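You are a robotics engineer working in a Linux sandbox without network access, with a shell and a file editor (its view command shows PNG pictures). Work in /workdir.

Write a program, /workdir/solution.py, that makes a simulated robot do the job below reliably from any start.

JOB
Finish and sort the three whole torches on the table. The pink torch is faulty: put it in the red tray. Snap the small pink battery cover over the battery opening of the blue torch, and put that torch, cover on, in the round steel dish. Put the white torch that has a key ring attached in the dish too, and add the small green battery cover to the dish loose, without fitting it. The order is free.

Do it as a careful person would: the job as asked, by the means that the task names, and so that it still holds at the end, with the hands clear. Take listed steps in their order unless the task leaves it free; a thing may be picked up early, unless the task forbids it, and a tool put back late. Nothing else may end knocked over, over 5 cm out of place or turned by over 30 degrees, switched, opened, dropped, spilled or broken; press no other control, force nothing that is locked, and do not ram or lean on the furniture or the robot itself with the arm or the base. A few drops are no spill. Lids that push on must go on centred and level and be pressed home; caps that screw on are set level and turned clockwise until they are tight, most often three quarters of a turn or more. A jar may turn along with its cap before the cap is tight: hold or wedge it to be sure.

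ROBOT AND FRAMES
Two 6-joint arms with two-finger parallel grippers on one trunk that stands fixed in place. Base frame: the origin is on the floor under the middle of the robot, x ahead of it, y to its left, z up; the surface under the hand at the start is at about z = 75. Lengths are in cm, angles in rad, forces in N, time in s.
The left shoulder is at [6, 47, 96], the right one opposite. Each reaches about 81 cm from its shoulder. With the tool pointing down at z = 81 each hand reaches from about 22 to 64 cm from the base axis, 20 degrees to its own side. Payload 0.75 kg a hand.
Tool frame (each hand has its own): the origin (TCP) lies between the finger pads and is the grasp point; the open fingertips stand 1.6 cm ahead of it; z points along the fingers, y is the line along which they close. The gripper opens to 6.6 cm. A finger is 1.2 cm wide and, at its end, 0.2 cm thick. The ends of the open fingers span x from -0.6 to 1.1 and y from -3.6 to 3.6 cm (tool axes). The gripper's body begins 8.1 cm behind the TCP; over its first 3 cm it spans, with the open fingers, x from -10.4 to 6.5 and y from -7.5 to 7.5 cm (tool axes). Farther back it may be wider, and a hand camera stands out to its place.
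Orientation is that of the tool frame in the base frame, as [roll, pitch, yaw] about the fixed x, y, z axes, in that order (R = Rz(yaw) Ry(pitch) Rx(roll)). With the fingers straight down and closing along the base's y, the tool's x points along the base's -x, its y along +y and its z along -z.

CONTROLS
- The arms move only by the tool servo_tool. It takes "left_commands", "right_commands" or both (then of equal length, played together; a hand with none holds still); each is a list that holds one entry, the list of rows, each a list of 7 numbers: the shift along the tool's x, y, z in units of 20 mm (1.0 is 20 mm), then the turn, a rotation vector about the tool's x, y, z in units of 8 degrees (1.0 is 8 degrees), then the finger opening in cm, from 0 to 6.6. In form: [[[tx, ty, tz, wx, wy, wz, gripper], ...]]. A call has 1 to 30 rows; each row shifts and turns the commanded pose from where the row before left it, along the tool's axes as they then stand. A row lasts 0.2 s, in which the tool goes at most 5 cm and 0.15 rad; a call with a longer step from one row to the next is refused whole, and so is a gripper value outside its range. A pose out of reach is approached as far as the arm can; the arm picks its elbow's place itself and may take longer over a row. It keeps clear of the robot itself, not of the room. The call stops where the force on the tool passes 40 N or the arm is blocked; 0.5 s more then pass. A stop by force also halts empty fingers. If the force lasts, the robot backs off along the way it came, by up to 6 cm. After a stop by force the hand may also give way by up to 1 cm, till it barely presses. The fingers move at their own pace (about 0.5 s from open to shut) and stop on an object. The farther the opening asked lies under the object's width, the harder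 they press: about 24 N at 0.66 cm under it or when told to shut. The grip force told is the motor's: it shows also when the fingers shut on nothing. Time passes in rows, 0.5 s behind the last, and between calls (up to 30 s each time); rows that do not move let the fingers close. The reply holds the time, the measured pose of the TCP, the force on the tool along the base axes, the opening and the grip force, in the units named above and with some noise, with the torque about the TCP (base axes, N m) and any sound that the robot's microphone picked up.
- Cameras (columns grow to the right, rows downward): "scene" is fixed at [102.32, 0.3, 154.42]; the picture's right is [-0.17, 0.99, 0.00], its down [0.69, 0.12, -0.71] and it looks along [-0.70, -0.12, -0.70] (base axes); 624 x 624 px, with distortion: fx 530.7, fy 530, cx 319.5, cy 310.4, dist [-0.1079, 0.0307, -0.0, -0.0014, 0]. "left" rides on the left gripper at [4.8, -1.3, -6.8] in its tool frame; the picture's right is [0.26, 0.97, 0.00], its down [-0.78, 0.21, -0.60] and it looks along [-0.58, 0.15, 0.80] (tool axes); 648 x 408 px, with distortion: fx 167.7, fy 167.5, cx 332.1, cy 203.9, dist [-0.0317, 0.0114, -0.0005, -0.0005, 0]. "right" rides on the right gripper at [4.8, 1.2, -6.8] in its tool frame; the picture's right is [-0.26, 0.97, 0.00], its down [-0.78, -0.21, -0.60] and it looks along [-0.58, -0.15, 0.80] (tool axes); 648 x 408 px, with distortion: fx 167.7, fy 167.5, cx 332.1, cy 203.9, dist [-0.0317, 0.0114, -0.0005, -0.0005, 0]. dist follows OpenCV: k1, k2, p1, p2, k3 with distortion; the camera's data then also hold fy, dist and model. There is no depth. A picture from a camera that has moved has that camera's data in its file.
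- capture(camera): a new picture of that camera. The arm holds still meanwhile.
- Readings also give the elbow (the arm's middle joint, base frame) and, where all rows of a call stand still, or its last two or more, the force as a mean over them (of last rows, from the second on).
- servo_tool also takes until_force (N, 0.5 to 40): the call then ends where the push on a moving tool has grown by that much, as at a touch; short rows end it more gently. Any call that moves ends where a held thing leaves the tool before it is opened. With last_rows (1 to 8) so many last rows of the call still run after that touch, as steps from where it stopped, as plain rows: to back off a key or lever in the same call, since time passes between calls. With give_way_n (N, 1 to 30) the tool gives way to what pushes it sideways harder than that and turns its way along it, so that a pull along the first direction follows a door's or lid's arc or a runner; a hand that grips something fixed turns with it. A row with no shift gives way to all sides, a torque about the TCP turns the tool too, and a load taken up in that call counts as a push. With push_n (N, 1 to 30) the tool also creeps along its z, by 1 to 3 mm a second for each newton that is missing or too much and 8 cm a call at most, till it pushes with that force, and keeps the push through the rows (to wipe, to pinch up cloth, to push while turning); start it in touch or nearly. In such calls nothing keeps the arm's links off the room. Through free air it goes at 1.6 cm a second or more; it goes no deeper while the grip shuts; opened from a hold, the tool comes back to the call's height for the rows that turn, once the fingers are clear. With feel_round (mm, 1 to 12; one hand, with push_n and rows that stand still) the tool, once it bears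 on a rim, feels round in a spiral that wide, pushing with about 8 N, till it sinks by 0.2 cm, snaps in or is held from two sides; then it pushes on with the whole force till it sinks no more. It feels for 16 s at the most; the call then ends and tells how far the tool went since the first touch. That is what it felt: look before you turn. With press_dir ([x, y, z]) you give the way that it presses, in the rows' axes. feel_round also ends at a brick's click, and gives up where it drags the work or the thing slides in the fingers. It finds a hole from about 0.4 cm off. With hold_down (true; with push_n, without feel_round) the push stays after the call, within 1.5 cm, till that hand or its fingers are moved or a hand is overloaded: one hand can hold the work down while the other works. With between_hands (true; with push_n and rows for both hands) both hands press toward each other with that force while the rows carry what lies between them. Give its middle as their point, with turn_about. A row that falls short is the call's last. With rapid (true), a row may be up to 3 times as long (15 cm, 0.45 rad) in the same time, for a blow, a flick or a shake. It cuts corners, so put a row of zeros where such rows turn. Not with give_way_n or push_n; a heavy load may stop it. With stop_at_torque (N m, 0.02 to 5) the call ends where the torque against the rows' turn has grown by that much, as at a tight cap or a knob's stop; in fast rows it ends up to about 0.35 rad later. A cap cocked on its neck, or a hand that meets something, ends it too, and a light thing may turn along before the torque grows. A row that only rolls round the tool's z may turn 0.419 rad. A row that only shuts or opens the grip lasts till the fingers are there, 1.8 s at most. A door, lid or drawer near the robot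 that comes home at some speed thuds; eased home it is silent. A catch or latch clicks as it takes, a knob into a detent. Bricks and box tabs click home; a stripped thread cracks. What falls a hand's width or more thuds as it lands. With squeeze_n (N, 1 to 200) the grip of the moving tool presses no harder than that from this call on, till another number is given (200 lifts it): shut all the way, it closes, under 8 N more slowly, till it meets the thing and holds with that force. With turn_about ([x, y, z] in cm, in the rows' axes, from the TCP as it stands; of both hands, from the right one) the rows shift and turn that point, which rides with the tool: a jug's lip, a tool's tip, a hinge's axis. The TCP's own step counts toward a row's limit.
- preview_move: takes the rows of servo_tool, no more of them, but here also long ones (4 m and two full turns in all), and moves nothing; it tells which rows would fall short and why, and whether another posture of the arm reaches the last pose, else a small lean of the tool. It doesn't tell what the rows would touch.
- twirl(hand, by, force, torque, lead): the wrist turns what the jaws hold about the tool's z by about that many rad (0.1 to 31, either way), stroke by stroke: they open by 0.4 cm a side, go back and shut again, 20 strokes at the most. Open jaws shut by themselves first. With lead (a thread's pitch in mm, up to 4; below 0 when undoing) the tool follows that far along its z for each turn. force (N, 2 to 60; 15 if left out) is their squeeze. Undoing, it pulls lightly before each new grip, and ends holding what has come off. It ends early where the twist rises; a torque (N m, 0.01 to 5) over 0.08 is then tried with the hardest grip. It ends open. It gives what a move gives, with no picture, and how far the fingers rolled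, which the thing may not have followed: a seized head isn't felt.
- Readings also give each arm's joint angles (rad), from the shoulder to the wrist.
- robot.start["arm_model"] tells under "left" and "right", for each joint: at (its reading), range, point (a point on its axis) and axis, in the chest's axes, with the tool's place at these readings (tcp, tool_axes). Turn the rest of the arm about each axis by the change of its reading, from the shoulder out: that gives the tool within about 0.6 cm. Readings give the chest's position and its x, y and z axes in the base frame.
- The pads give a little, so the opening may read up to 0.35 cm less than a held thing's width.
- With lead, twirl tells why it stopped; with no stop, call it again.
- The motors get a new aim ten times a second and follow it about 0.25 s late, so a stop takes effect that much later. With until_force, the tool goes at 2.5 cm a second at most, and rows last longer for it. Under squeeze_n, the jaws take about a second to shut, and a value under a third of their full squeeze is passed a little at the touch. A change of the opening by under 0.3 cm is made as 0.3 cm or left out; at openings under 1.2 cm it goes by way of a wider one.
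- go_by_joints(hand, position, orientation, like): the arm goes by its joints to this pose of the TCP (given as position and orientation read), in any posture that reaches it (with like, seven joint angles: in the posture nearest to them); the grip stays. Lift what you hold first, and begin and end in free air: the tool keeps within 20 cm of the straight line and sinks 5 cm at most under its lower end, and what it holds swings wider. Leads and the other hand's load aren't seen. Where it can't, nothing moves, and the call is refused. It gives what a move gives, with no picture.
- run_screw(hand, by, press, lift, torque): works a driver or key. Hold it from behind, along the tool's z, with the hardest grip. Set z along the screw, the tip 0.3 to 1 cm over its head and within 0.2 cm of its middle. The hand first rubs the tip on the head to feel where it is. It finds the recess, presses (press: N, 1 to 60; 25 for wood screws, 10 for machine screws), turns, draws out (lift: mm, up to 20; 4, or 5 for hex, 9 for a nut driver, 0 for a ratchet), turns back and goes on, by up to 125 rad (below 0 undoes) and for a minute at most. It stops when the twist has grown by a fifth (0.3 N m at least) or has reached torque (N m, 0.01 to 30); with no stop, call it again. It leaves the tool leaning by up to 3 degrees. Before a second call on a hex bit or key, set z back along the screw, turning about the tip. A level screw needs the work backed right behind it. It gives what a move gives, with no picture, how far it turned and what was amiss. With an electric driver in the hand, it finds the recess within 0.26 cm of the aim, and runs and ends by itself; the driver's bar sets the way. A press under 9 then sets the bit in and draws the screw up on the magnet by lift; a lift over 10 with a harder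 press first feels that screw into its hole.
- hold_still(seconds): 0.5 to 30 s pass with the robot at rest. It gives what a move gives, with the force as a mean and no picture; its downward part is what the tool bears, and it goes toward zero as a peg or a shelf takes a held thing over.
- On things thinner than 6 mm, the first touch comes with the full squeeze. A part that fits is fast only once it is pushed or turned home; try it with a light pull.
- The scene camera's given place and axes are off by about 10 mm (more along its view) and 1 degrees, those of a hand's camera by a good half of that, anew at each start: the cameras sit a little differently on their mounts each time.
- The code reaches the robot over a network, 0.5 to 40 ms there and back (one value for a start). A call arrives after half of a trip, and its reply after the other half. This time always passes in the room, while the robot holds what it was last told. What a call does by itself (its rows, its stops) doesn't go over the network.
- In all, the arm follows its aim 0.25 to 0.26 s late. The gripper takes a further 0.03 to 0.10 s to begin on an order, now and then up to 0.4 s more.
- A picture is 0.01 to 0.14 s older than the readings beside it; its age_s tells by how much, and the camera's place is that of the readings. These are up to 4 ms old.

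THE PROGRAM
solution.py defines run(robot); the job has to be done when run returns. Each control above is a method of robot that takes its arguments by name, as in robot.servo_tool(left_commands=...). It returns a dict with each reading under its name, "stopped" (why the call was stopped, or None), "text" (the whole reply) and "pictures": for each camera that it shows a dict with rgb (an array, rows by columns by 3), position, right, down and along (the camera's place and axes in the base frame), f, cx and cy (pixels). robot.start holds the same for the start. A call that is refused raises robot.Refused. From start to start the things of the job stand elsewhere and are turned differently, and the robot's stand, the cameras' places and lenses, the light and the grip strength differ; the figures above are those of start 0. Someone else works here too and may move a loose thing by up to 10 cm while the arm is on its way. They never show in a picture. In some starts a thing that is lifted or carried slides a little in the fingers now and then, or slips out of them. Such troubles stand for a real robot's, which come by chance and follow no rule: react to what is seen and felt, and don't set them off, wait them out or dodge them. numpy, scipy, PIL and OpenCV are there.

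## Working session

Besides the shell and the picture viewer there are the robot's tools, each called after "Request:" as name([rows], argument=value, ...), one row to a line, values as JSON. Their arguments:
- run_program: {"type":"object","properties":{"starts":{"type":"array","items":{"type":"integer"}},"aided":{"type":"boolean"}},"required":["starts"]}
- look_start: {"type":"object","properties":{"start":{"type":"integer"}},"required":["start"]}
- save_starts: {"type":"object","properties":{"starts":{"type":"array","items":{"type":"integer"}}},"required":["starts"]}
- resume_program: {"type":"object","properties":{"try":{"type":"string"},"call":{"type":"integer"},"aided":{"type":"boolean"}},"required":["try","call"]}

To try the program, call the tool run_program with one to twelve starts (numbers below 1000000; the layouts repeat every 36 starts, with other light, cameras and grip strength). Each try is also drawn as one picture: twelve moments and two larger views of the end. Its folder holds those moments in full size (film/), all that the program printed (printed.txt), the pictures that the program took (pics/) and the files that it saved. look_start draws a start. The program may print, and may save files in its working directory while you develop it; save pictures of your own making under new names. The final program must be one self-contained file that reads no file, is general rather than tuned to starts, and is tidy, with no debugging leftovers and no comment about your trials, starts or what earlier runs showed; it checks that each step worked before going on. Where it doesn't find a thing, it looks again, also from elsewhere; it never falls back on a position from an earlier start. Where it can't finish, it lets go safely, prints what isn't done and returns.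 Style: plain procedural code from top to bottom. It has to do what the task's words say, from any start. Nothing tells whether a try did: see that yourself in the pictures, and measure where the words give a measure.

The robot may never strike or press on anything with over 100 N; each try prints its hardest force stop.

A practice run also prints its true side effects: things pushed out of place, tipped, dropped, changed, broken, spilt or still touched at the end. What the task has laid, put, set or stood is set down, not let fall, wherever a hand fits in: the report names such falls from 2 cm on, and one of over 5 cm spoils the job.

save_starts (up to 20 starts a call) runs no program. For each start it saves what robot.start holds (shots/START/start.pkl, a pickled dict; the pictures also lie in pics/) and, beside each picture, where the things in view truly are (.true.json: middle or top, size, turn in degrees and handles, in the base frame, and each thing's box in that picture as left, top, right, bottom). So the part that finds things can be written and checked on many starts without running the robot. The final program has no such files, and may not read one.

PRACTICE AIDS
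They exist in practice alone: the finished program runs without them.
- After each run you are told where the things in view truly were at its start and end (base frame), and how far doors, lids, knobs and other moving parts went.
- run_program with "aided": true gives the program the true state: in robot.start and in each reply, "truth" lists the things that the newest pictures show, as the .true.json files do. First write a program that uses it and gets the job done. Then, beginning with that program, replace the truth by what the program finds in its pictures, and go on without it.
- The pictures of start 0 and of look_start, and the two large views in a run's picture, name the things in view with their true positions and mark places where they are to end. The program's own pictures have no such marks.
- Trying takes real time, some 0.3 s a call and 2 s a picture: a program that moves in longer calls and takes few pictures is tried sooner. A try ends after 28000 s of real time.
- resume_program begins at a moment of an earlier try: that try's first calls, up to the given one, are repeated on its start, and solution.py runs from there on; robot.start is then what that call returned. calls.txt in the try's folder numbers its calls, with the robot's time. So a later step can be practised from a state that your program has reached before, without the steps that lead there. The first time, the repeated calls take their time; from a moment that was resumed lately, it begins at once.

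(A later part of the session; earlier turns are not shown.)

```bash
cd /workdir; cat dev/act.py
```

```text
# ---------------------------------------------------------------- finding, taking and setting down

def is_look_alike(world, view, thing, pose, merit):
    """Whether a sighting is rather another thing of the job, something that lay there while the thing was
    known to be elsewhere, or something that has twice been ruled out."""
    for other in world["things"].values():
        if other is not thing and other["pose"] is not None and "flat" in other and "flat" in thing:
            if other["length"] >= thing["length"] and distance(other["pose"], pose) < 2.2:
                return other["colour"] == thing["colour"] or thing["colour"] == "white"
    if view.get("fixed") and thing["origin"] is not None and distance(thing["origin"], pose) > 4:
        if not has_changed(world["first view"], view, dict(thing, pose=pose)):
            return True
    return sum(distance(place, pose) < 2 and merit < most + 0.08 for most, place in thing["misses"]) >= 2


def sight(world, view, thing, middle=(46, -5), reach=(29, 49), leeway=0.0):
    """Takes the thing's pose from a picture; tells whether it was there."""
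    found = search(view, thing, middle, reach)
    trace("  sight", thing["name"], *[(round(merit, 2), pose if k == 0 else pose[:2, 3]) for k, (merit, pose) in enumerate(found)])
    for merit, pose in found:
        if merit > thing["merit"] - leeway and not is_look_alike(world, view, thing, pose, merit):
            thing["pose"] = pose
            thing["misses"] += 2 * [other for other in found if other[0] < merit - 0.08]
            return True
    return False


def find(world, thing):
    """Looks for a thing all over the table: with the scene camera, then with the hands from several places.
    For a cover in or by a vessel, whose rim can half hide it, a poor sighting will do in the end."""
    free = [arm for arm in world["arms"] if not arm["load"]]
    for arm in free:
        park(arm)
    views = [scene_view(world)]
    if sight(world, views[0], thing):
        return True
    for arm in free:
        side = 1 if arm["side"] == "left" else -1
        for x, y, lean in ((30, 26, 0), (46, 22, 0), (48, 20, 0.4), (48, 4, 0.4), (46, 4, 0), (30, 6, 0)):
            move(arm, hand([x, y * side, 98], -0.5 * side, (lean, 0)))
            views.append(look(world, arm))
            if sight(world, views[-1], thing, (x + 5 + 10 * lean, (y - 3) * side), 17):
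                park(arm)
                return True
        park(arm)
    rims = [other["pose"][:2, 3] for other in world["things"].values()
            if "rim share" in other and other["pose"] is not None]
    if thing.get("flat") and any(sight(world, view, thing, middle, 9, 0.1) for middle in rims for view in views):
        return True
    thing["pose"], thing["misses"] = None, [miss for miss in thing["misses"] if miss[0] < 1]
    return False


def confirm(world, arm, thing):
    """Measures a thing from close above; forgets its pose if it isn't where it was thought to be."""
    view = look(world, arm)
    if is_on_lens(thing["pose"]):
        pose, merit = refit(view, thing, thing["pose"])
        found = merit > 0.42
    else:
        rests = [rest_of(thing, thing["pose"])] if thing["flat"] else thing["rests"]
        merit, pose = identify(view, dict(thing, rests=rests), thing["pose"][:2, 3])
        found = merit > 0.6
    trace("confirm", thing["name"], round(merit, 2), view["located"], pose)
    if not found:
        thing["misses"].append((1, thing["pose"]))
    thing["pose"] = pose if found else None
    return found


def withdraw(arm):
    """Backs the open fingers away from where they are."""
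    now = tool_pose(arm)
    if not move(arm, backed(now, 4), raised(backed(now, 6), 3)):
        move(arm, raised(tool_pose(arm), 8))


def still_holds(arm):
    """Whether the load is still between the fingers; if not, the hand is cleared and the thing counts as lost."""
    load = arm["load"]
    if load and arm["opening"] > 0.55 * load["width"]:
        load["thing"]["pose"] = tool_pose(arm) @ load["pose"]
        return True
    if load:
        trace("lost", load["thing"]["name"], arm["opening"])
        load["thing"]["pose"], arm["load"] = None, None
        set_grip(arm, load["width"] + 1.5)
        withdraw(arm)
    return False


def make_way(world, arm):
    """Parks the other hand, unless it holds something."""
    for other in world["arms"]:
        if other is not arm and not other["load"]:
            park(other)


def come_close(world, arm, thing, styles):
    """Brings the open fingers to just short of a thing in the best of the styles, looking at it again and again
    on the way. Returns that grip, or None."""
    make_way(world, arm)
    grip = None
    for glance in range(3):
        begun, grip = grip, best_grip(arm, thing, styles, obstacles(world, thing))[1]
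        if grip is None:
            if begun:                               # seen from close by, the thing can't be had that way
                thing["fumbles"].append((arm["side"], begun["style"]))
            else:
                thing["pose"] = None
            return None
        arm["grip"], hover = grip["opening"], backed(thing["pose"] @ grip["tool"], HOVER)
        if glance and np.linalg.norm(gap(tool_pose(arm), hover) * [1, 1, 1, 10, 10, 10]) < 2.5:
            break
        if not move(arm, hover):
            return fumble(arm, thing, grip)
        if not confirm(world, arm, thing):
            return None
    trace("pick", arm["side"], thing["name"], str(grip["style"]), round(grip["width"], 2))
    for back, least in ((3.5, 0.4), (0.9 if thing["flat"] else 0.4, 0.2)):
        through = settle(arm, backed(thing["pose"] @ grip["tool"], back), moves=2)
        view = look(world, arm)
        pose, share = refit(view, thing, thing["pose"])
        trace(" near", through, view["located"], round(share, 2), pose)
        pose = pose if share > 0.45 else thing["pose"]
        if not through or share < least or distance(pose, thing["pose"]) > 0.8:
            return fumble(arm, thing, grip)
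        thing["pose"] = pose
    if thing["flat"]:
        rest = HOLLOW_UP if hollowness(view, pose) > 0.12 else DOME_UP
        trace(" hollow", round(hollowness(view, pose), 3))
        if rest is not grip["rest"]:
            thing["pose"] = refit(view, thing, on_table(*pose[:2, 3], heading(pose)) @ rest)[0]
            grip = make_grip(thing, thing["pose"], grip["style"])
            trace(" other side", thing["pose"])
    return grip


def fumble(arm, thing, grip):
    """Gives up a grip that went wrong; the thing has to be looked for anew."""
    thing["pose"] = None
    thing["fumbles"].append((arm["side"], grip["style"]))
    set_grip(arm, grip["opening"])
    withdraw(arm)


def take_hold(arm, thing, grip):
    """Goes the last bit and shuts the fingers, which squares the thing up between them. For a cover the
    fingertips bear on the table, so as to get below its curve. Tells whether the thing is held."""
    tool = thing["pose"] @ grip["tool"]
    if thing["flat"]:
        depth = min(0.45 * (np.linalg.norm(tool[:2, 3] - shoulder(arm)) / 36) ** 2, 0.45)       # a short arm is stiff
        through = settle(arm, raised(tool, 0.4), moves=2) and move(arm, raised(tool, -depth))
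    else:
        through = settle(arm, tool, 0.1)
    trace(" at", gap(tool_pose(arm), tool), arm["force"])
    slip = gap(inv(grip["tool"]), inv(tool_pose(arm)) @ thing["pose"]) * [1, 0, 1, 0, 1, 0]
    if through:
        set_grip(arm, 0, thing["squeeze"])
    for _ in range(6):
        if through and thing["flat"] and arm["opening"] > grip["width"] + 0.1:      # held back by the table's friction
            trace(" held back", arm["opening"], arm["force"])
            send(arm, [raised(arm["aim"], 0.2)] * 6)
    trace(" shut", arm["opening"], round(grip["width"], 2), slip)
    if not through or abs(arm["opening"] + 0.15 - grip["width"]) > 0.15 + 0.25 * grip["width"]:
        fumble(arm, thing, grip)
        return False
    arm["load"] = dict(grip, thing=thing, pose=nudged(inv(grip["tool"]), slip), source=thing["pose"])
    thing["fumbles"], thing["origin"] = [], thing["pose"] if thing["origin"] is None else thing["origin"]
    return True


def pick(world, arm, thing, styles):
    """Takes a thing in the best of these styles; tells whether it is held."""
    grip = come_close(world, arm, thing, styles)
    return grip is not None and take_hold(arm, thing, grip)


def let_go(arm, room=0.9):
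    """Opens the fingers by so much and backs them away."""
    set_grip(arm, arm["opening"] + room)
    arm["load"] = None
    withdraw(arm)


def measure_load(world, arm, image=None):
    """Looks, and finds how the load has slid, pivoted and rolled between the pads.
    Returns the picture, posed in the tool's frame, and the share of the load's outline found in it."""
    load, view = arm["load"], dict(look(world, arm), pose=arm["mount"])
    axis = load["pose"][:3, 0] * [1, 0, 1] / np.linalg.norm(load["pose"][::2, 0])
    jaws = frame(load["pose"][:3, 3], np.column_stack([axis, [0, 1, 0], np.cross(axis, [0, 1, 0])]))
    shape, flat = load["thing"]["shape"], load["thing"]["flat"]
    roll = 0.15 if shape is OPEN_TORCH and load["rest"] is STANDING else 0.002
    pose, share = fit_pose(shape, inv(jaws) @ load["pose"], dict(view, pose=inv(jaws) @ arm["mount"]),
                           image or load["thing"]["image"],
                           [0.4, 0.03, 0.05 if flat else 0.25, roll, 0.02 if flat else 0.15, 0.004], (10, 5, 3, 2, 2))
    trace(" load", view["located"], round(share, 2), gap(np.eye(4), load["tool"] @ jaws @ pose))
    if share > 0.45:
        load["pose"] = jaws @ pose
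    return view, share


def carry_over(arm, goal):
    """Lifts the load and carries it to above a tool pose; tells whether it got there in the fingers."""
    lifted = [raised(pose, max(TABLE + CARRY - lowest_point(arm["load"], pose), 0)) for pose in (tool_pose(arm), goal)]
    through = move(arm, *lifted)
    return still_holds(arm) and through


def lower_onto(world, arm, pose):
    """Carries the load to a pose on the table and keeps hold of it; tells whether it got there."""
    if pose is None or not carry_over(arm, pose @ inv(arm["load"]["pose"])):
        return False
    for height in (1.0, 0.05):
        measure_load(world, arm)
        settle(arm, raised(pose @ inv(arm["load"]["pose"]), height), 0.1)
        if not still_holds(arm):
            return False
    return True


def set_down(world, arm, places):
    """Sets the load down at the best of some places, or else right below; tells whether that went as planned."""
    load = arm["load"]
    pose = place_on_table(world, arm, places)
    trace("set down", load["thing"]["name"], pose)
    planned = lower_onto(world, arm, pose)
    if arm["load"]:
        if not planned:
            move(arm, raised(tool_pose(arm), TABLE + 0.3 - lowest_point(load, tool_pose(arm))))
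            load["thing"]["pose"] = None
        move(arm, raised(tool_pose(arm), -0.2))
        relax(arm)
        let_go(arm, 2.2)
    if planned and load["rest"] is STANDING and not is_on_lens(pose):
        load["thing"]["pose"] = None                # a torch doesn't keep its balance on its narrow side
    load["thing"]["misses"] = []
    return planned


def put_back(world, arm):
    """Frees a hand, if possible where it took its load."""
    if still_holds(arm):
        load = arm["load"]
        set_down(world, arm, [(-5, [], load["source"])] + table_places(world, load["thing"], load["rest"]))


def easiest_arm(world, thing, arms, styles):
    """The cost of taking a thing where it is, and the arm that does it best."""
    tree = obstacles(world, thing)
    return min(((best_grip(arm, thing, styles, tree)[0], arm) for arm in arms), key=lambda pair: pair[0])


def draw_clear(world, cover):
    """Draws a cover away from a wall that leaves no room for a finger, or from the robot's body, with the
    fingertips pressed on its back. Tells whether that was the trouble."""
    tree, middle = obstacles(world, cover), cover["pose"][:3, 3]
    walls = [(tree.data[tree.query(middle + [0, 0, 2])[1], :2], 5), ([TRUNK_EDGE[0], middle[1]], 10.5),
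             *((shoulder(arm), COLUMN + 12) for arm in world["arms"])]
    length, away = max(((room - np.linalg.norm(middle[:2] - wall), np.r_[middle[:2] - wall, 0])
                        for wall, room in walls), key=lambda pair: pair[0])
    away, points, options = away / np.linalg.norm(away), hand_points(0.7), []
    for arm, swing, lean in product(world["arms"], (0, np.pi), (0, 0.3, 0.6)):
        tip = middle + (-0.5 if lean else 0.2) * away + [0, 0, COVER_TOP]          # leaning tips bear on one edge
        tool = backed(hand(tip, np.arctan2(away[1], away[0]) + swing, -lean * away[:2]), TIP)
        cost, needs = approach(arm, tool, points, tree)
        options.append((cost + pose_cost(arm, frame(length * away) @ tool, points, tree) + 10 * lean, needs))
    best = cheapest(options)
    if length < 1.5 or best is None:
        return False
    arm, tool = best[1][0]
    trace("draw", arm["side"], round(best[0], 1), round(length, 1), tool, away)
    make_way(world, arm)
    arm["grip"], cover["pose"] = 0.7, None
    for back in (HOVER, 3.5, 0.8):
        if not settle(arm, backed(tool, back), moves=2):
            break
        look(world, arm)
    else:
        pressing = raised(tool, -0.5)
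        move(arm, tool, pressing, frame(length * away) @ pressing, step=0.5)
        trace(" drawn", gap(tool, tool_pose(arm)), arm["force"])
    withdraw(arm)
    return True


def bring_in_reach(world, thing, arms, styles, places):
    """Sees to it that one of these arms can take a thing in one of these styles: where that is awkward, it is
    first moved to the best of places(its way of resting). Returns that arm, or None."""
    any_style = BY_THE_EDGES if thing["flat"] else BY_THE_HEAD
    for moved in range(4):
        if thing["pose"] is None and not find(world, thing):
            return None
        cost, arm = easiest_arm(world, thing, arms, styles)
        helping_cost, helper = easiest_arm(world, thing, world["arms"], any_style)
        trace("reach", thing["name"], round(cost, 1), round(helping_cost, 1))
        if thing["flat"] and helping_cost > 4 and moved < 2 and draw_clear(world, thing):
            continue
        if is_on_lens(thing["pose"]) and helping_cost >= OUT_OF_REACH:
            thing["pose"] = thing["pose"] @ UPSIDE_DOWN        # it can be taken from behind just as well
            continue
        if cost < min(helping_cost + 4 * (moved + 1), OUT_OF_REACH):
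            return arm
        if not (pick(world, helper, thing, any_style) and set_down(world, helper, places(helper["load"]["rest"]))):
            return None
    return None


def put_in(world, arm, vessel, aside):
    """Sets the load down in a vessel, which is looked at again just before; tells whether it was let go there."""
    seen_at = None
    for _ in range(4):
        if vessel["pose"] is None and not find(world, vessel):
            return False
        goal = place_in_vessel(world, arm, vessel, aside)
        trace("put in", arm["load"]["thing"]["name"], goal)
        if goal is None or not carry_over(arm, goal):
            return False
        if (stands_there(look(world, arm), vessel) or stands_there(scene_view(world), vessel)
                or seen_at is not None and distance(seen_at, vessel["pose"]) < 0.7):
            break
        seen_at, vessel["pose"] = vessel["pose"], None
        if not carry_over(arm, frame([*(MIDDLE - goal[:2, 3]), 0]) @ goal):
            return False
    else:
        return False
    move(arm, raised(goal, 3.8), raised(goal, 2.7))
    look(world, arm)
    lag = 0
    for height in (2.7, 2.1, 1.5, 1.0, 0.5, 0):
        move(arm, raised(goal, height))
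        trace(" down", height, gap(tool_pose(arm), raised(goal, height)), arm["force"], arm["opening"])
        last_lag, lag = lag, tool_pose(arm)[2, 3] - goal[2, 3] - height
        if 0.2 < last_lag < lag - 0.25:             # the load has landed on something
            break
    if lag > 0.3:
        relax(arm)
    if not still_holds(arm):
        return False
    let_go(arm)
    return True
```

```bash
cd /workdir; W=170 tmp/t.sh 082_start1044 0 80; cat dev/see.py; ls runs/082_start1044 runs/082_start1044/pics | head -60
```

```text
26 map 7
31   sight dish 0.9 <[ 41.93 -13.42  75.  ] [ 1. -1. -0.]>
31   sight tray 0.83 <[25.9  23.12 75.  ] [ -0.  -1. 152.]>
31   sight pink torch 0.89 <[47.44 13.42 76.5 ] [-0.  7. 28.]>
31   sight white torch 0.89 <[ 65.29 -23.34  76.2 ] [-98.   0. -65.]> 0.74 [56.6  12.27] 0.59 [ 50.4  -52.36]
31   sight blue torch 0.87 <[25.24  6.63 76.2 ] [-98.  -0. -37.]> 0.6 [66.28 20.37]
31   sight pink cover 0.93 <[35.32  9.81 75.  ] [ 0. -0. 89.]>
31   sight green cover 0.69 <[64.36 20.85 75.  ] [ -0.  -0. -85.]> 0.58 [70.82 20.02]
31 reach pink torch 0.2 0.2
34 confirm pink torch 0.9 [198] <[47.28 13.28 76.52] [-0.  7. 27.]>
34 pick left pink torch (0, 15, 0, 2.475) 2.6
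42  shut 2.46 2.6 [ 0.  -0.   0.1  0.   0.2  0. ]
42 put in pink torch <[24.76 25.1  77.86] [-180.  -15.  135.]>
60   sight tray 0.75 <[25.92 23.15 75.  ] [ -1.  -1. 152.]>
60   sight pink torch 0.82 <[27.98 25.87 76.2 ] [ 98.   0. 141.]>
60 SORTED pink torch True True
60 reach green cover 100.0 100.0
65   sight green cover 0.69 <[64.36 20.87 75.  ] [  0.  -0. -86.]> 0.58 [70.82 20.04]
65 SORTED green cover False False
65 reach green cover 100.0 100.0
70   sight green cover 0.68 <[64.37 20.85 75.  ] [  0.  -0. -85.]> 0.65 [64.36 22.95] 0.58 [70.82 20.04] 0.56 [66.89 25.49]
70 SORTED green cover False False
70 reach green cover 100.0 100.0
75   sight green cover 0.68 <[64.37 20.86 75.  ] [  0.  -0. -85.]> 0.59 [70.84 20.04]
75 SORTED green cover False False
75 reach white torch 2.0 2.0
78 confirm white torch 0.81 [152] <[ 65.2  -23.37  76.19] [-98.  -1. -67.]>
78 pick right white torch (0, 0, 21, 2.4) 2.77


# ---------------------------------------------------------------- looking with a hand

def snap_view(arm):
    """A picture from the hand's camera, posed as the arm believes."""
    view = make_view(arm["robot"].capture(camera=arm["side"])["pictures"][arm["side"]])
    arm["read"] = view["given"] @ inv(arm["given mount"])
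    solved = solve_joints(arm["chain"], arm["read"], arm["joints"])
    arm["joints"] = arm["joints"] if solved is None else solved
    view["given"], view["pose"] = arm["read"] @ arm["mount"], tool_pose(arm) @ arm["mount"]
    return view


def look(world, arm):
    """A picture located on the table's print, which also tells where the tool truly is."""
    view = snap_view(arm)
    believed = view["pose"]
    nearest = sorted(world["map"][1:], key=lambda other: np.linalg.norm(other["pose"][:2, 3] - believed[:2, 3]))[:1]
    fits = [(25, believed)]
    for reach in (1.5, 4.5):
        view["pose"] = believed
        fits.append((locate(view, world["map"][:1] + nearest, reach), view["pose"]))
        if fits[-1][0] > 90:
            break
    view["pose"] = max(fits, key=lambda fit: fit[0])[1]
    view["located"] = [fit[0] for fit in fits[1:]]  # trace
    arm["drift"] = gap(arm["read"], view["pose"] @ inv(arm["mount"]))
    return view


def parking(arm, swing=0.0, rise=0.0):
    """The pose in which a hand waits, or that pose swung outward round the shoulder and raised."""
    side = np.sign(shoulder(arm)[1])
    return on_table(*shoulder(arm), side * swing) @ hand([22, -10 * side, 25 + rise], 0)


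def is_at(arm, pose):
    return np.linalg.norm(gap(tool_pose(arm), pose)[:3]) < 4


def park(arm):
    """Takes a hand up and aside."""
    if not is_at(arm, parking(arm)):
        now = tool_pose(arm)
        clear = raised(now, max(TABLE + 14 - now[2, 3], 0.1))
        if not move(arm, clear, parking(arm)):
            move(arm, parking(arm))


def hiding(arm, pose, eye):
    """How many patches of the table's middle an arm hides from an eye, with its tool at a pose."""
    joints = np.array(forward(arm["chain"], joints_for(arm, pose))[2][1:])
    body = np.vstack([*np.linspace(joints[:-1], joints[1:], 20), carry(pose, hand_points(WIDE))])
    shadow = on_level(frame(eye), body - eye, TABLE)[:, :2]
    return len(np.unique(shadow[np.all(np.abs(shadow - [47, -2]) < [24, 41], axis=1)] // 4, axis=0))


def scene_view(world):
    """A picture from the scene camera, for which a parked hand steps out of the way if need be."""
    parked = [arm for arm in world["arms"] if is_at(arm, parking(arm))]
    for arm in parked:
        place = min((parking(arm, swing, rise) for swing, rise in product((0, 0.45, 0.9, 1.4), (0, 14))),
                    key=lambda pose: hiding(arm, pose, world["map"][0]["pose"][:3, 3]) // 3)
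        if not is_at(arm, place):
            move(arm, place)
    view = make_view(world["robot"].capture(camera="scene")["pictures"]["scene"])
    for arm in parked:
        park(arm)
    return dict(view, pose=world["map"][0]["pose"], fixed=True)


def calibrate(arm):
    """Finds the camera's place on the gripper from the fingers, held up against the wall."""
    side = 1 if arm["side"] == "left" else -1
    fits = []
    for lean in ([0.85, -0.52 * side], [1.05, -0.3 * side], [0.7, -0.8 * side]):
        move(arm, hand([48, 20 * side, 103], -0.55 * side, lean))
        shots = []
        for opening in (2.5, WIDE):
            set_grip(arm, opening)
            shots.append((snap_view(arm), arm["opening"]))
        fits.append(fit_mount(shots, arm["given mount"]))
        trace("calibrate", arm["side"], round(fits[-1][1], 2))
        if fits[-1][1] > 0.6:
            break
    arm["mount"] = max(fits, key=lambda fit: fit[1])[0]


def survey(world):
    """Calibrates both hands, and ties pictures from them and from the scene camera into one map."""
    scene = make_view(world["robot"].start["pictures"]["scene"])
    views = [scene]
    for arm, side in zip(world["arms"], (1, -1)):
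        move(arm, hand([30, 24 * side, 102], 0))
    for arm, side in zip(world["arms"], (1, -1)):
        calibrate(arm)
        for x, y, z in ((46, 16, 95), (32, 8, 92), (32, 30, 95)):
            move(arm, hand([x, y * side, z], -0.5 * side))
            view = snap_view(arm)
            if locate(view, [scene], 6) >= 30:
                views.append(view)
        park(arm)
    adjust(views, [(2.0, 0.015)] + [(0.4, 0.08)] * (len(views) - 1))
    world["map"] = views
runs/082_start1044:
after108.pkl
after277.pkl
after282.pkl
after287.pkl
after292.pkl
after297.pkl
after302.pkl
after312.pkl
after61.pkl
after66.pkl
after71.pkl
after76.pkl
ahead.pkl
calls.txt
film
film.png
log.pkl
pics
printed.txt
solution.py
trace.txt
views.pkl

runs/082_start1044/pics:
000_left.json
000_left.png
000_right.json
000_right.png
000_scene.json
000_scene.png
007_left.json
007_left.png
009_left.json
009_left.png
012_left.json
012_left.png
014_left.json
014_left.png
017_left.json
017_left.png
022_right.json
022_right.png
024_right.json
024_right.png
027_right.json
027_right.png
029_right.json
029_right.png
032_right.json
032_right.png
037_scene.json
037_scene.png
044_left.json
044_left.png
048_left.json
048_left.png
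051_left.json
051_left.png
057_left.json
```

```bash
cd /workdir; cat dev/job.py
```

```text
# ---------------------------------------------------------------- fitting the cover
# The right hand (the holder) keeps the torch standing on the table and watches; the left one (the placer)
# lays the cover on the opening, lets go of it and presses it home with its shut fingertips.

def cover_is_on(world):
    """The cover snaps as it goes home and pops as it comes off."""
    sounds = [word for line in world["sounds"] for word in line.replace(",", " ").split() if word in ("snap", "pop")]
    return sounds[-1:] == ["snap"]


def work_places(world):
    """Poses in which the torch can stand while one hand holds it and the other fetches and presses the cover."""
    placer = world["arms"][0]
    torch, cover = world["things"]["blue torch"], world["things"]["pink cover"]
    holding, placing = make_grip(torch, STANDING, FROM_TAIL[0]), make_grip(cover, cover["pose"], FROM_SQUARE_END[0])
    holder_points, placer_points = hand_points(holding["opening"]), hand_points(placing["opening"])
    fetching = cKDTree(np.vstack([carry(backed(cover["pose"] @ placing["tool"], back), placer_points)
                                  for back in (0, HOVER)]))

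    def working(pose, tree):
        held, pressed = pose @ holding["tool"], frame([-1, 0, -2.5]) @ pose @ SEAT @ placing["tool"]
        body = np.vstack([carry(pose, TORCH["skin"]), carry(held, holder_points)])
        cost = (pose_cost(placer, pressed, placer_points, tree) + 0.5 * crowding(tree, body, 2.0)
                + crowding(fetching, body, 4.0) + abs(heading(pose) - np.pi / 2)
                + 0.2 * max(pose[1, 3] + 5 - cover["pose"][1, 3], 0))
        return cost, [(placer, pose @ SEAT @ placing["tool"])]

    return table_places(world, torch, STANDING, np.radians([60, 75, 90, 105]), working)


def lens_places(world):
    """Poses in which the torch can stand on its lens and be taken by the holder, or at worst by the other hand."""
    return [(cost + extra, needs, pose) for arm, extra in zip(world["arms"], (8, 0))
            for cost, needs, pose in places_to_take(world, world["things"]["blue torch"], ON_LENS, arm, FROM_TAIL[0])]


def take_by_tail(world, holder):
    """Gets the blue torch into the holder's fingers with its opening free. Where the torch lies on its side
    or points the wrong way for that, it is first stood on its lens."""
    torch = world["things"]["blue torch"]
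    for _ in range(6):
        if torch["pose"] is None and not find(world, torch):
            return False
        if is_lying(torch["pose"]) or easiest_arm(world, torch, [holder], FROM_TAIL)[0] > 4:
            arm = bring_in_reach(world, torch, world["arms"], UPENDING,
                                 lambda rest: places_to_take(world, torch, rest, holder, FROM_TAIL[0]))
            if arm is not None and pick(world, arm, torch, UPENDING):
                set_down(world, arm, lens_places(world))
        elif pick(world, holder, torch, FROM_TAIL):
            view = measure_load(world, holder)[0]
            trace(" window", darkness(view, blueness(view), holder["load"]["pose"], [-1, 0, 1.53], [0.6, 0, 1.35]))
            if darkness(view, blueness(view), holder["load"]["pose"], [-1, 0, 1.53], [0.6, 0, 1.35]) > 0.18:
                return True
            holder["load"]["pose"] = holder["load"]["pose"] @ UPSIDE_DOWN        # the opening isn't on this side
            set_down(world, holder, lens_places(world))
    return False


def brace_torch(world, holder):
    """Takes the blue torch by its tail and presses it lightly onto the table at a good place to work."""
    if not (take_by_tail(world, holder)
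            and lower_onto(world, holder, place_on_table(world, holder, work_places(world)))):
        return False
    move(holder, raised(tool_pose(holder), -0.4))
    send(holder, [raised(holder["aim"], -0.4)] * 2)
    return measure_load(world, holder)[1] > 0.6 and still_holds(holder)


def cover_on_torch(holder, guess):
    """The cover's pose in the torch's frame as the holder's camera sees it, or None."""
    view = snap_view(holder)
    view["pose"] = inv(holder["load"]["pose"]) @ holder["mount"]
    pose, share = fit_pose(COVER, guess, view, pinkness, [0.4, 0.4, 0.005, 0.002, 0.002, 0.08], (8, 4, 2, 2))
    trace(" cover", round(share, 2), gap(SEAT, guess), gap(SEAT, pose))
    return pose if share > 0.3 else None


def lay_cover(world, holder, placer):
    """Lowers the held cover onto the opening and lets go of it there; returns its pose on the torch, or None."""
    torch = holder["load"]["thing"]["pose"]
    for height in (1.2, 0.6, 0.25, 0.15, 0.15, 0.15):
        goal = torch @ frame([0, 0, height]) @ SEAT @ inv(placer["load"]["pose"])
        if height > 1:
            settle(placer, goal, 0.1, 2)
            measure_load(world, placer, image=pinkness)
        else:
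            creep(placer, goal)
        if not (still_holds(placer) and still_holds(holder)):
            return None
        believed = inv(torch) @ tool_pose(placer) @ placer["load"]["pose"]
        seen = cover_on_torch(holder, believed)
        if seen is None:
            return None
        placer["drift"][:3] += torch[:3, :3] @ (seen[:3, 3] - believed[:3, 3])
        if height < 0.3 and np.linalg.norm(gap(SEAT, seen)[:2]) < 0.1:
            break
    send(placer, [raised(placer["aim"], -0.15), raised(placer["aim"], -0.3)])
    set_grip(placer, placer["opening"] + 0.6)
    placer["load"] = None
    settle(placer, raised(tool_pose(placer), 1.2), 0.5)
    return cover_on_torch(holder, frame([*seen[:2, 3], SEAT[2, 3]]))


def press_cover(world, holder, placer, seen):
    """Presses the loose cover over the torch's crest, with the fingertips a little apart so that it can't roll
    out from under them. Returns its pose on the torch afterwards, or None."""
    torch, facing = holder["load"]["thing"]["pose"], tool_pose(placer)[:3, :3]
    crest = carry(torch, [SEAT[0, 3] - 0.2, seen[1, 3] / 2, SEAT[2, 3] + COVER_TOP])
    touching = frame(crest - facing @ [-0.5, 0, TIP], facing)
    settle(placer, raised(touching, 0.6))
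    set_grip(placer, 0.7)
    creep(placer, raised(touching, 0.15))
    jacobian = forward(placer["chain"], placer["joints"])[1]
    down = jacobian @ (jacobian[2] / [1, 1, 1, 0.3, 0.3, 0.3])        # the step of the aim that pushes straight down
    down /= -down[2]
    lowest = placer["read"][2, 3] - 0.7
    for _ in range(26):
        through = send(placer, [nudged(placer["aim"], down * depth) for depth in (0.2, 0.4)])
        trace(" press", placer["force"][2], gap(touching, tool_pose(placer))[:3], holder["read"][:3, 3])
        if cover_is_on(world) or not through or placer["force"][2] > 26 or placer["read"][2, 3] < lowest:
            break
        if placer["force"][2] > 9:
            lowest = max(lowest, placer["read"][2, 3] - 0.25)
    settle(placer, raised(tool_pose(placer), 1.5), 0.5)
    return cover_on_torch(holder, seen)


def retake_cover(holder, placer, load, seen):
    """Takes the loose cover off the torch in the grip that laid it there; tells whether it is held."""
    tool = holder["load"]["thing"]["pose"] @ seen @ inv(load["pose"])
    set_grip(placer, load["width"] + 1)
    settle(placer, raised(tool, 0.8))
    creep(placer, tool)
    set_grip(placer, 0, load["thing"]["squeeze"])
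    placer["load"] = load
    settle(placer, raised(tool_pose(placer), 1.2), 0.5)
    return still_holds(placer)


def seat_cover(world, holder, placer):
    """Lays the held cover on the torch and presses it, anew while it lies askew or doesn't snap. One that has
    left the fingers early but caught in the opening is pressed as it lies."""
    load = placer["load"]
    for tries_left in (2, 1, 0):
        seen = lay_cover(world, holder, placer)
        if seen is not None and not cover_is_on(world):
            off = np.abs(gap(SEAT, seen) - [0.09, 0, 0, 0, 0, 0])
            if np.all(off[[0, 1, 5]] < [0.25, 0.17, 0.2]) or not tries_left:
                seen = press_cover(world, holder, placer, seen)
        if cover_is_on(world) or seen is None or not tries_left or not retake_cover(holder, placer, load, seen):
            break
    for _ in range(3):
        if cover_is_on(world) or placer["load"] or not still_holds(holder):
            return
        seen = cover_on_torch(holder, raised(SEAT, 0.15))
        if seen is None:
            return
        press_cover(world, holder, placer, seen)


def turn_over(world, cover):
    """Stands a cover that lies hollow side up on one end, a little past upright, and lets it tip over."""
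    arm = bring_in_reach(world, cover, world["arms"], OVERTURNING,
                         lambda rest: places_to_take(world, cover, rest, world["arms"][0], OVERTURNING[0]))
    if arm is not None and pick(world, arm, cover, OVERTURNING):
        if not is_hollow_up(cover["pose"]):
            return put_back(world, arm)
        set_down(world, arm, [place for rest in TIPPING for place in table_places(world, cover, rest, ALL_ROUND)])
        cover["pose"] = None


def ready_cover(world, placer):
    """Sees to it that the pink cover lies dome up where the placer can take it; tells whether it does."""
    cover = world["things"]["pink cover"]
    for _ in range(4):
        arm = bring_in_reach(world, cover, world["arms"], BY_THE_EDGES, lambda rest: table_places(world, cover, rest))
        if arm is None:
            return False
        if come_close(world, arm, cover, BY_THE_EDGES):
            withdraw(arm)
            if not is_hollow_up(cover["pose"]):
                arm = bring_in_reach(world, cover, [placer], FROM_SQUARE_END,
                                     lambda rest: places_to_take(world, cover, rest, placer, FROM_SQUARE_END[0]))
                return arm is not None
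            turn_over(world, cover)
    return False


def fit_cover(world):
    """One try at snapping the pink cover on. If it works, the holder is left with the torch in its fingers."""
    placer, holder = world["arms"]
    torch, cover = world["things"]["blue torch"], world["things"]["pink cover"]
    torch["shape"] = OPEN_TORCH
    if (ready_cover(world, placer) and brace_torch(world, holder)
            and pick(world, placer, cover, FROM_SQUARE_END) and not is_hollow_up(cover["pose"])
            and carry_over(placer, torch["pose"] @ frame([4, 0, 1.8]) @ SEAT @ inv(placer["load"]["pose"]))):
        measure_load(world, placer, image=pinkness)
        save(world, "ahead")  # trace
        seat_cover(world, holder, placer)
        cover["pose"] = None
    put_back(world, placer)
    park(placer)
    if cover_is_on(world):
        torch["shape"] = TORCH
    elif still_holds(holder) and carry_over(holder, frame([0, -15, 0]) @ tool_pose(holder)):
        if cover["pose"] is None:
            sight(world, scene_view(world), cover)
        set_down(world, holder, lens_places(world))


# ---------------------------------------------------------------- the job

def deliver(world, thing, vessel, aside):
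    """One try at bringing a thing into a vessel; tells whether it was let go there."""
    if vessel["pose"] is None and not find(world, vessel):
        return False
    arm = next((arm for arm in world["arms"] if arm["load"]), None)
    if arm is None:
        reaches = [np.linalg.norm(vessel["pose"][:2, 3] - shoulder(arm)) for arm in world["arms"]]
        arms = [arm for arm, reach in zip(world["arms"], reaches) if reach <= max(min(reaches), 65)]
        styles = BY_THE_EDGES if thing["flat"] else BY_THE_HEAD
        arm = bring_in_reach(world, thing, arms, styles, lambda rest: table_places(world, thing, rest))
        if arm is None or not pick(world, arm, thing, styles):
            return False
    return put_in(world, arm, vessel, aside)


def take_stock(world):
    """Frees and parks the hands, and looks anew for each thing whose place has changed in the scene picture."""
    for arm in world["arms"]:
        put_back(world, arm)
        park(arm)
    before, world["view"] = world["view"], scene_view(world)
    world.setdefault("first view", world["view"])
    for thing in world["things"].values():
        known = thing["pose"] is not None
        fitted = thing["name"] == "pink cover" and cover_is_on(world)
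        if fitted or known and not has_changed(before, world["view"], thing):
            continue
        if sight(world, world["view"], thing):
            if thing["vessel"] and not is_within(thing, thing["vessel"]):
                thing["vessel"] = None
        elif not (thing["vessel"] or known and "rim share" in thing and stands_there(world["view"], thing)):
            thing["pose"] = None


def sort_thing(world, thing, vessel, aside):
    """One try at a thing. It counts as in its vessel once it shows there, or something new there and it nowhere."""
    needs_cover = thing["name"] == "blue torch"
    if needs_cover and not cover_is_on(world):
        fit_cover(world)
    ready = not needs_cover or cover_is_on(world)
    let_go_there = ready and deliver(world, thing, vessel, aside)
    before, left_at, thing["pose"] = world["view"], thing["pose"], None
    take_stock(world)
    if ready and thing["origin"] is not None and vessel["pose"] is not None:
        something_new = has_changed(before, world["view"], vessel)
        if thing["pose"] is None and not (let_go_there and something_new):
            find(world, thing)
        if thing["pose"] is None and something_new:
            thing["pose"], thing["vessel"] = left_at if let_go_there else vessel["pose"], vessel
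        elif is_within(thing, vessel):
            thing["vessel"] = vessel
    trace("SORTED", thing["name"], let_go_there, bool(thing["vessel"]))
    save(world, "after%d" % len(LOG))  # trace


def run(robot):
    """Gives each thing three tries, and comes back twice to whatever is left undone."""
    sounds = []
    world = {"robot": robot, "sounds": sounds, "things": make_things(), "view": None,
             "arms": [make_arm(robot, side, sounds) for side in ("left", "right")]}
    survey(world)
    take_stock(world)
    things = world["things"]
    goals = [(things["pink torch"], things["tray"], 0), (things["green cover"], things["dish"], 0),
             (things["white torch"], things["dish"], 1.8), (things["blue torch"], things["dish"], -2.0)]
    goals = [goal for goal in goals if goal[0]["name"] not in SKIP]  # trace
    for _ in range(3):
        for thing, vessel, aside in goals:
            for _ in range(3):
                if not thing["vessel"] or thing is things["blue torch"] and not cover_is_on(world):
                    thing["vessel"] = None
                    sort_thing(world, thing, vessel, aside)
    if not cover_is_on(world):
        print("Not done: the pink cover is not on the blue torch.")
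    for thing, vessel, _ in goals:
        if not thing["vessel"]:
            print(f"Not done: the {thing['name']} is not in the {vessel['name']}.")
```

View /workdir/runs/082_start1044/pics/037_scene.png

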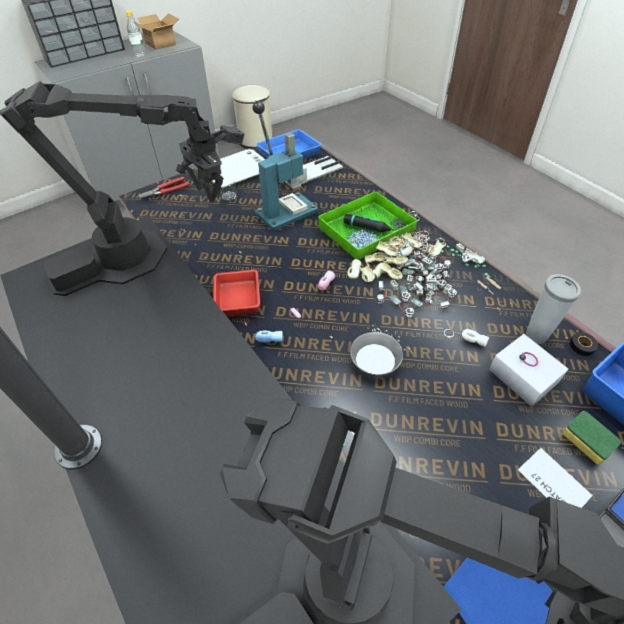

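```bash
cd /workdir; cat dev/find.py; cat dev/models.py
```

```text
# ---------------------------------------------------------------- finding things

def silhouette(shape, pose, eye, level, cell, half):
    """How a shape looks from the eye, drawn on a level in a grid of that cell size round the shape's origin."""
    image = np.zeros((2 * half + 1,) * 2, np.uint8)
    for shade, points in shape["parts"]:
        outward = carry(pose, points) - eye
        flat = (eye + outward * ((level - eye[2]) / outward[:, 2:]))[:, :2] - pose[:2, 3]
        hull = cv2.convexHull(np.int32((flat[:, ::-1] / cell + half) * 16))
        cv2.fillConvexPoly(image, hull, int(255 * shade), cv2.LINE_8, 4)
    return image.astype(np.float32) / 255


def match_silhouettes(view, thing, middle, reach):
    """How well the thing's colour and silhouette match within reach (cm) of a place.
    Returns a grid of places, and the scores by way of resting, yaw and place."""
    masks, colour, cell = colour_masks(view), thing["colour"], thing["cell"]
    level, half = TABLE + thing["level"], int(0.5 * thing["length"] / cell) + 10
    count = np.int32(np.multiply(reach, [1, 1]) / cell) + half
    grid = level_grid(np.array(middle[:2]) - count * cell, 2 * count + 1, cell, level)
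    pixels = project(view, grid)
    seen = np.float32(inside(view, pixels))
    own = sample(masks[colour], pixels) * seen
    image = own if colour in ("white", "pale", "red") else own + sample(masks["burnt"], pixels) * seen
    spot = (int(thing["length"] / 2 / cell),) * 2
    tinted = cv2.blur(own, spot) > 0.12 * cv2.blur(image, spot)
    disc = cv2.getStructuringElement(cv2.MORPH_ELLIPSE, (9, 9))
    scores = []
    for rest in thing["rests"]:
        for yaw in thing["yaws"]:
            pose = on_table(*middle[:2], yaw) @ rest
            drawn = silhouette(thing["shape"], pose, view["pose"][:3, 3], level, cell, half)
            near = cv2.dilate(np.float32(drawn > 0), disc)
            near /= near.sum()
            drawn -= (drawn * near).sum()
            mean, square, product = (cv2.filter2D(source, -1, kernel) for source, kernel in
                                     ((image, near), (image ** 2, near), (image, drawn * near)))
            spread = np.sqrt((np.maximum(square - mean ** 2, 0) + 0.01) * (drawn ** 2 * near).sum())
            scores.append((tinted * product / spread)[half:-half, half:-half])
    grid = grid[half:-half, half:-half, :2]
    return grid, np.reshape(scores, (len(thing["rests"]), len(thing["yaws"]), *grid.shape[:2]))


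def identify(view, thing, place):
    """The merit (0 to 1) and the pose of the thing near a place, either end first and resting in any of its ways.
    Which side of a lying torch is up shows by the dark slot in its flank, and a cover's round end by its screw hole.
    A torch on its lens looks much the same from behind, and is taken to face the right hand."""
    grid, scores = match_silhouettes(view, thing, place, 1.5)
    yaws, found = thing["yaws"], []
    best_yaw = yaws[scores.max((0, 2, 3)).argmax()]
    for rest, by_yaw in zip(thing["rests"], scores):
        for end in (0, np.pi):
            options = by_yaw * (np.cos(yaws - best_yaw - end) > 0.8)[:, None, None]
            k, i, j = np.unravel_index(options.argmax(), options.shape)
            if options[k, i, j] > max(scores.max() - 0.15, 0):
                pose, share = refit(view, thing, on_table(*grid[i, j], yaws[k]) @ rest)
                found.append(((options[k, i, j] + share) / 2, pose))
    merit, pose = max(found, key=lambda pair: pair[0], default=(0, None))
    if merit and is_lying(pose):
        side, red = np.sign(pose[2, 1]), view["rgb"][..., 0].astype(np.float32)
        if darkness(view, red, pose, [-1.1, 0.8 * side, -0.55], [-1.1, 0.8 * side, 0.7]) < 0:
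            pose = refit(view, thing, on_table(*pose[:2, 3], heading(pose)) @ LYING[int(side > 0)])[0]
    elif merit and is_on_lens(pose) and pose[1, 2] > 0:
        pose = pose @ UPSIDE_DOWN
    elif merit and thing.get("flat") and not view.get("fixed"):
        holes = dips(cover_patch(view, pose, (1.9, 0.15), 0.25)).max(1)
        if holes[-16:-4].max() > holes[4:16].max() + 0.05:
            pose = refit(view, thing, nudged(pose, [0, 0, 0, 0, 0, np.pi]))[0]
    return merit, pose


def darkness(view, image, pose, here, there):
    """By what share one spot of a torch is darker than another."""
    spots = np.array([here, there])[:, None] + np.outer(np.linspace(-0.4, 0.4, 7), [1, 0, 0])
    first, second = sample(image, project(view, carry(pose, spots))).mean(1)
    return 1 - first / (second + 1)


def cover_patch(view, pose, reach, level):
    """How light a cover is on a fine grid, which reaches so far along it (rows) and across it from its middle."""
    grid = level_grid(np.negative(reach), np.int32(np.round(np.multiply(reach, 40))) + 1, 0.05, level)
    pixels = project(view, carry(on_table(*pose[:2, 3], heading(pose)), grid))
    return sample(view["rgb"][..., 1].astype(np.float32) + 1, pixels)


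def dips(profile):
    """By what share each value lies below the highest ones both before and after it."""
    return 1 - profile / np.minimum(np.maximum.accumulate(profile), np.maximum.accumulate(profile[::-1])[::-1])


def hollowness(view, pose):
    """By what share a cover is darker inside than along both its edges, as it is when it lies hollow side up."""
    return dips(cover_patch(view, pose, (0.8, 0.8), 0.35).mean(0))[8:-8].max()


def has_changed(before, view, thing):
    """Whether two pictures of the scene camera differ where a thing is, in a patch of a third of a cover or more."""
    grid = level_grid((-6, -6), (61, 61), 0.2, 0)
    near = np.linalg.norm(grid, axis=-1) < min(0.5 * thing["length"], 5.7)
    pixels = project(view, grid + [*thing["pose"][:2, 3], TABLE + thing["level"]])
    first, second = (sample(cv2.blur(picture["rgb"].astype(np.float32), (3, 3)), pixels) for picture in (before, view))
    trace("  changed", thing["name"], round((np.abs(first - second).max(-1) > 25)[near].sum() * 0.2 ** 2, 1))
    return (np.abs(first - second).max(-1) > 25)[near].sum() * 0.2 ** 2 > 1.4


def refit(view, thing, pose):
    """A thing's pose on the table brought onto its outline, and the share of the outline that was found."""
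    size = view["lens"][0, 0] / np.linalg.norm(view["pose"][:3, 3] - pose[:3, 3])
    tilt = 0.002 if thing.get("flat") else 0.02
    return fit_pose(thing["shape"], pose, view, thing["image"], [1, 1, 1.5 * tilt, tilt, tilt, 0.3],
                    (max(0.5 * size, 3), 3, 2, 2))


def stands_there(view, vessel):
    """Whether a picture shows enough of a vessel's rim where the vessel is believed to be."""
    pose, share = refit(view, vessel, vessel["pose"])
    trace("  stands", vessel["name"], round(share, 2), gap(vessel["pose"], pose)[:2])
    return share > vessel["rim share"] and distance(pose, vessel["pose"]) < 0.7


def search(view, thing, middle, reach):
    """The likeliest poses of the thing within reach of a place, with their merits, best first."""
    grid, scores = match_silhouettes(view, thing, middle, reach)
    best, found = scores.max((0, 1)), []
    least = max(best.max() - 0.25, 0.45)
    while best.max() > least and len(found) < 4:
        place = grid[np.unravel_index(best.argmax(), best.shape)]
        best[np.linalg.norm(grid - place, axis=-1) < 0.7 * thing["length"]] = 0
        found.append(identify(view, thing, place))
    return sorted((pair for pair in found if pair[0] > 0.55), key=lambda pair: -pair[0])


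# ---------------------------------------------------------------- the things

# Cross-sections (x, half width, bottom, top) in cm. A torch's x runs from its tail to its lens and its z
# through the battery opening; a cover's x runs from its round end, with the screw hole, to its square end.
TORCH_SECTIONS = [(-3.15, 0.1, -0.18, 0.19), (-3.0, 0.5, -0.66, 0.83), (-2.6, 0.84, -1.16, 1.33),
                  (-2.0, 1.07, -1.44, 1.64), (-1.2, 1.18, -1.52, 1.76), (-0.4, 1.17, -1.54, 1.74),
                  (0.3, 1.06, -1.35, 1.5), (0.8, 1.03, -1.0, 1.21), (1.3, 1.145, -1.0, 1.27),
                  (2.2, 1.3, -1.11, 1.37), (3.15, 1.3, -1.3, 1.44)]
COVER_SECTIONS = [(-1.8, 0.03, 0.01, 0.07), (-1.7, 0.33, -0.03, 0.2), (-1.4, 0.52, -0.04, 0.25),
                  (-0.8, 0.62, -0.1, 0.36), (0.0, 0.635, -0.1, 0.38), (1.0, 0.615, -0.08, 0.35),
                  (1.65, 0.57, -0.04, 0.29), (1.8, 0.35, -0.04, 0.23)]
OPENING = [(-1.777, 0.414, 1.53), (-0.169, 0.414, 1.53), (-0.169, -0.414, 1.53), (-1.777, -0.414, 1.53)]
TORCH = make_shape(TORCH_SECTIONS, 2.25)
OPEN_TORCH = make_shape(TORCH_SECTIONS, 2.25, OPENING)
COVER = make_shape(COVER_SECTIONS, 2.6)
COVER_TOP = 0.38
SEAT = frame([-1.02, 0, 1.6])                                   # the fitted cover in the torch's frame
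UPSIDE_DOWN = frame([0, 0, 0.2], turn([np.pi, 0, 0]))           # a torch rolled over in its own frame


def on_table(x, y, yaw):
    return frame([x, y, TABLE], turn([0, 0, yaw]))


def heading(pose):
    return np.arctan2(pose[1, 0], pose[0, 0])


def is_on_lens(pose):
    return pose[2, 0] < -0.7


def is_lying(pose):
    return abs(pose[2, 1]) > 0.7


def is_hollow_up(pose):
    return pose[2, 2] < 0


# Images in which a thing stands out from what is round it.

def bright_blue(view):
    return view["rgb"][..., 2].astype(np.float32)


def blueness(view):
    red, _, blue = view["rgb"].astype(np.float32).transpose(2, 0, 1)
    return blue + 1.5 * np.maximum(blue - red, 0)


def pinkness(view):
    return view["rgb"].astype(np.float32) @ np.float32([1.5, -3, 1.5])


def redness(view):
    return view["rgb"].astype(np.float32) @ np.float32([1, -1, 0])


def circle(radius, z):
    return [(radius * np.cos(angle), radius * np.sin(angle), z) for angle in np.arange(36) * np.pi / 18]


def oblong(length, width, z):
    return [(x * length / 2, y * width / 2, z) for x, y in ((1, 1), (-1, 1), (-1, -1), (1, -1))]


DISH = make_vessel(circle(5.95, 3.3), circle(4.55, 0.1), 0.4)
TRAY = make_vessel(oblong(11.7, 13.7, 3.4), oblong(10, 12, 0), 1.0)

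# Ways of resting on the table.
STANDING = frame([0, 0, 1.5], turn([0, np.radians(7), 0]))      # a torch on its narrow side, opening up
LYING = [frame([0, 0, 1.2], turn([roll, 0, 0])) for roll in (1.7, -1.7)]
ON_LENS = frame([0, 0, 3.15], turn([0, np.pi / 2, 0]))
DOME_UP, HOLLOW_UP = np.eye(4), frame([0, 0, 0.53], turn([np.pi, 0, 0]))
TIPPING = [frame([0, 0, 2.0], turn([0, pitch, 0]) @ HOLLOW_UP[:3, :3]) for pitch in (-1.8, 1.8)]     # past upright
ALL_ROUND = np.radians(np.arange(0, 360, 15))


def make_things():
    """What is known of each thing beforehand: "level" is the height at which its colour is looked for, on a grid
    of that "cell" size, and "merit" the least score of a sighting. Its pose is None until it has been seen."""
    torch = {"shape": TORCH, "rests": [STANDING, *LYING], "yaws": ALL_ROUND, "length": 6.3, "level": 1.4, "cell": 0.22,
             "image": bright_blue, "flat": False, "merit": 0.65, "squeeze": 200}
    cover = {"shape": COVER, "rests": [DOME_UP], "yaws": ALL_ROUND, "length": 3.6, "level": 0.2, "cell": 0.16,
             "image": bright_blue, "flat": True, "merit": 0.68, "squeeze": 5}
    vessel = {"rests": [np.eye(4)], "level": 3.3, "cell": 0.3, "merit": 0.6}
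    things = {"dish": {**vessel, "shape": DISH, "colour": "pale", "yaws": ALL_ROUND[:1], "length": 13,
                       "image": bright_blue, "rim share": 0.3},
              "tray": {**vessel, "shape": TRAY, "colour": "red", "yaws": ALL_ROUND[:12], "length": 17,
                       "image": redness, "rim share": 0.55},
              "pink torch": dict(torch, colour="pink"), "white torch": dict(torch, colour="white", merit=0.72),
              "blue torch": dict(torch, colour="blue", shape=OPEN_TORCH, image=blueness,
                                 rests=[STANDING, *LYING, ON_LENS]),
              "pink cover": dict(cover, colour="pink"), "green cover": dict(cover, colour="green")}
    return {name: dict(thing, name=name, pose=None, origin=None, vessel=None, misses=[], fumbles=[])
            for name, thing in things.items()}
```

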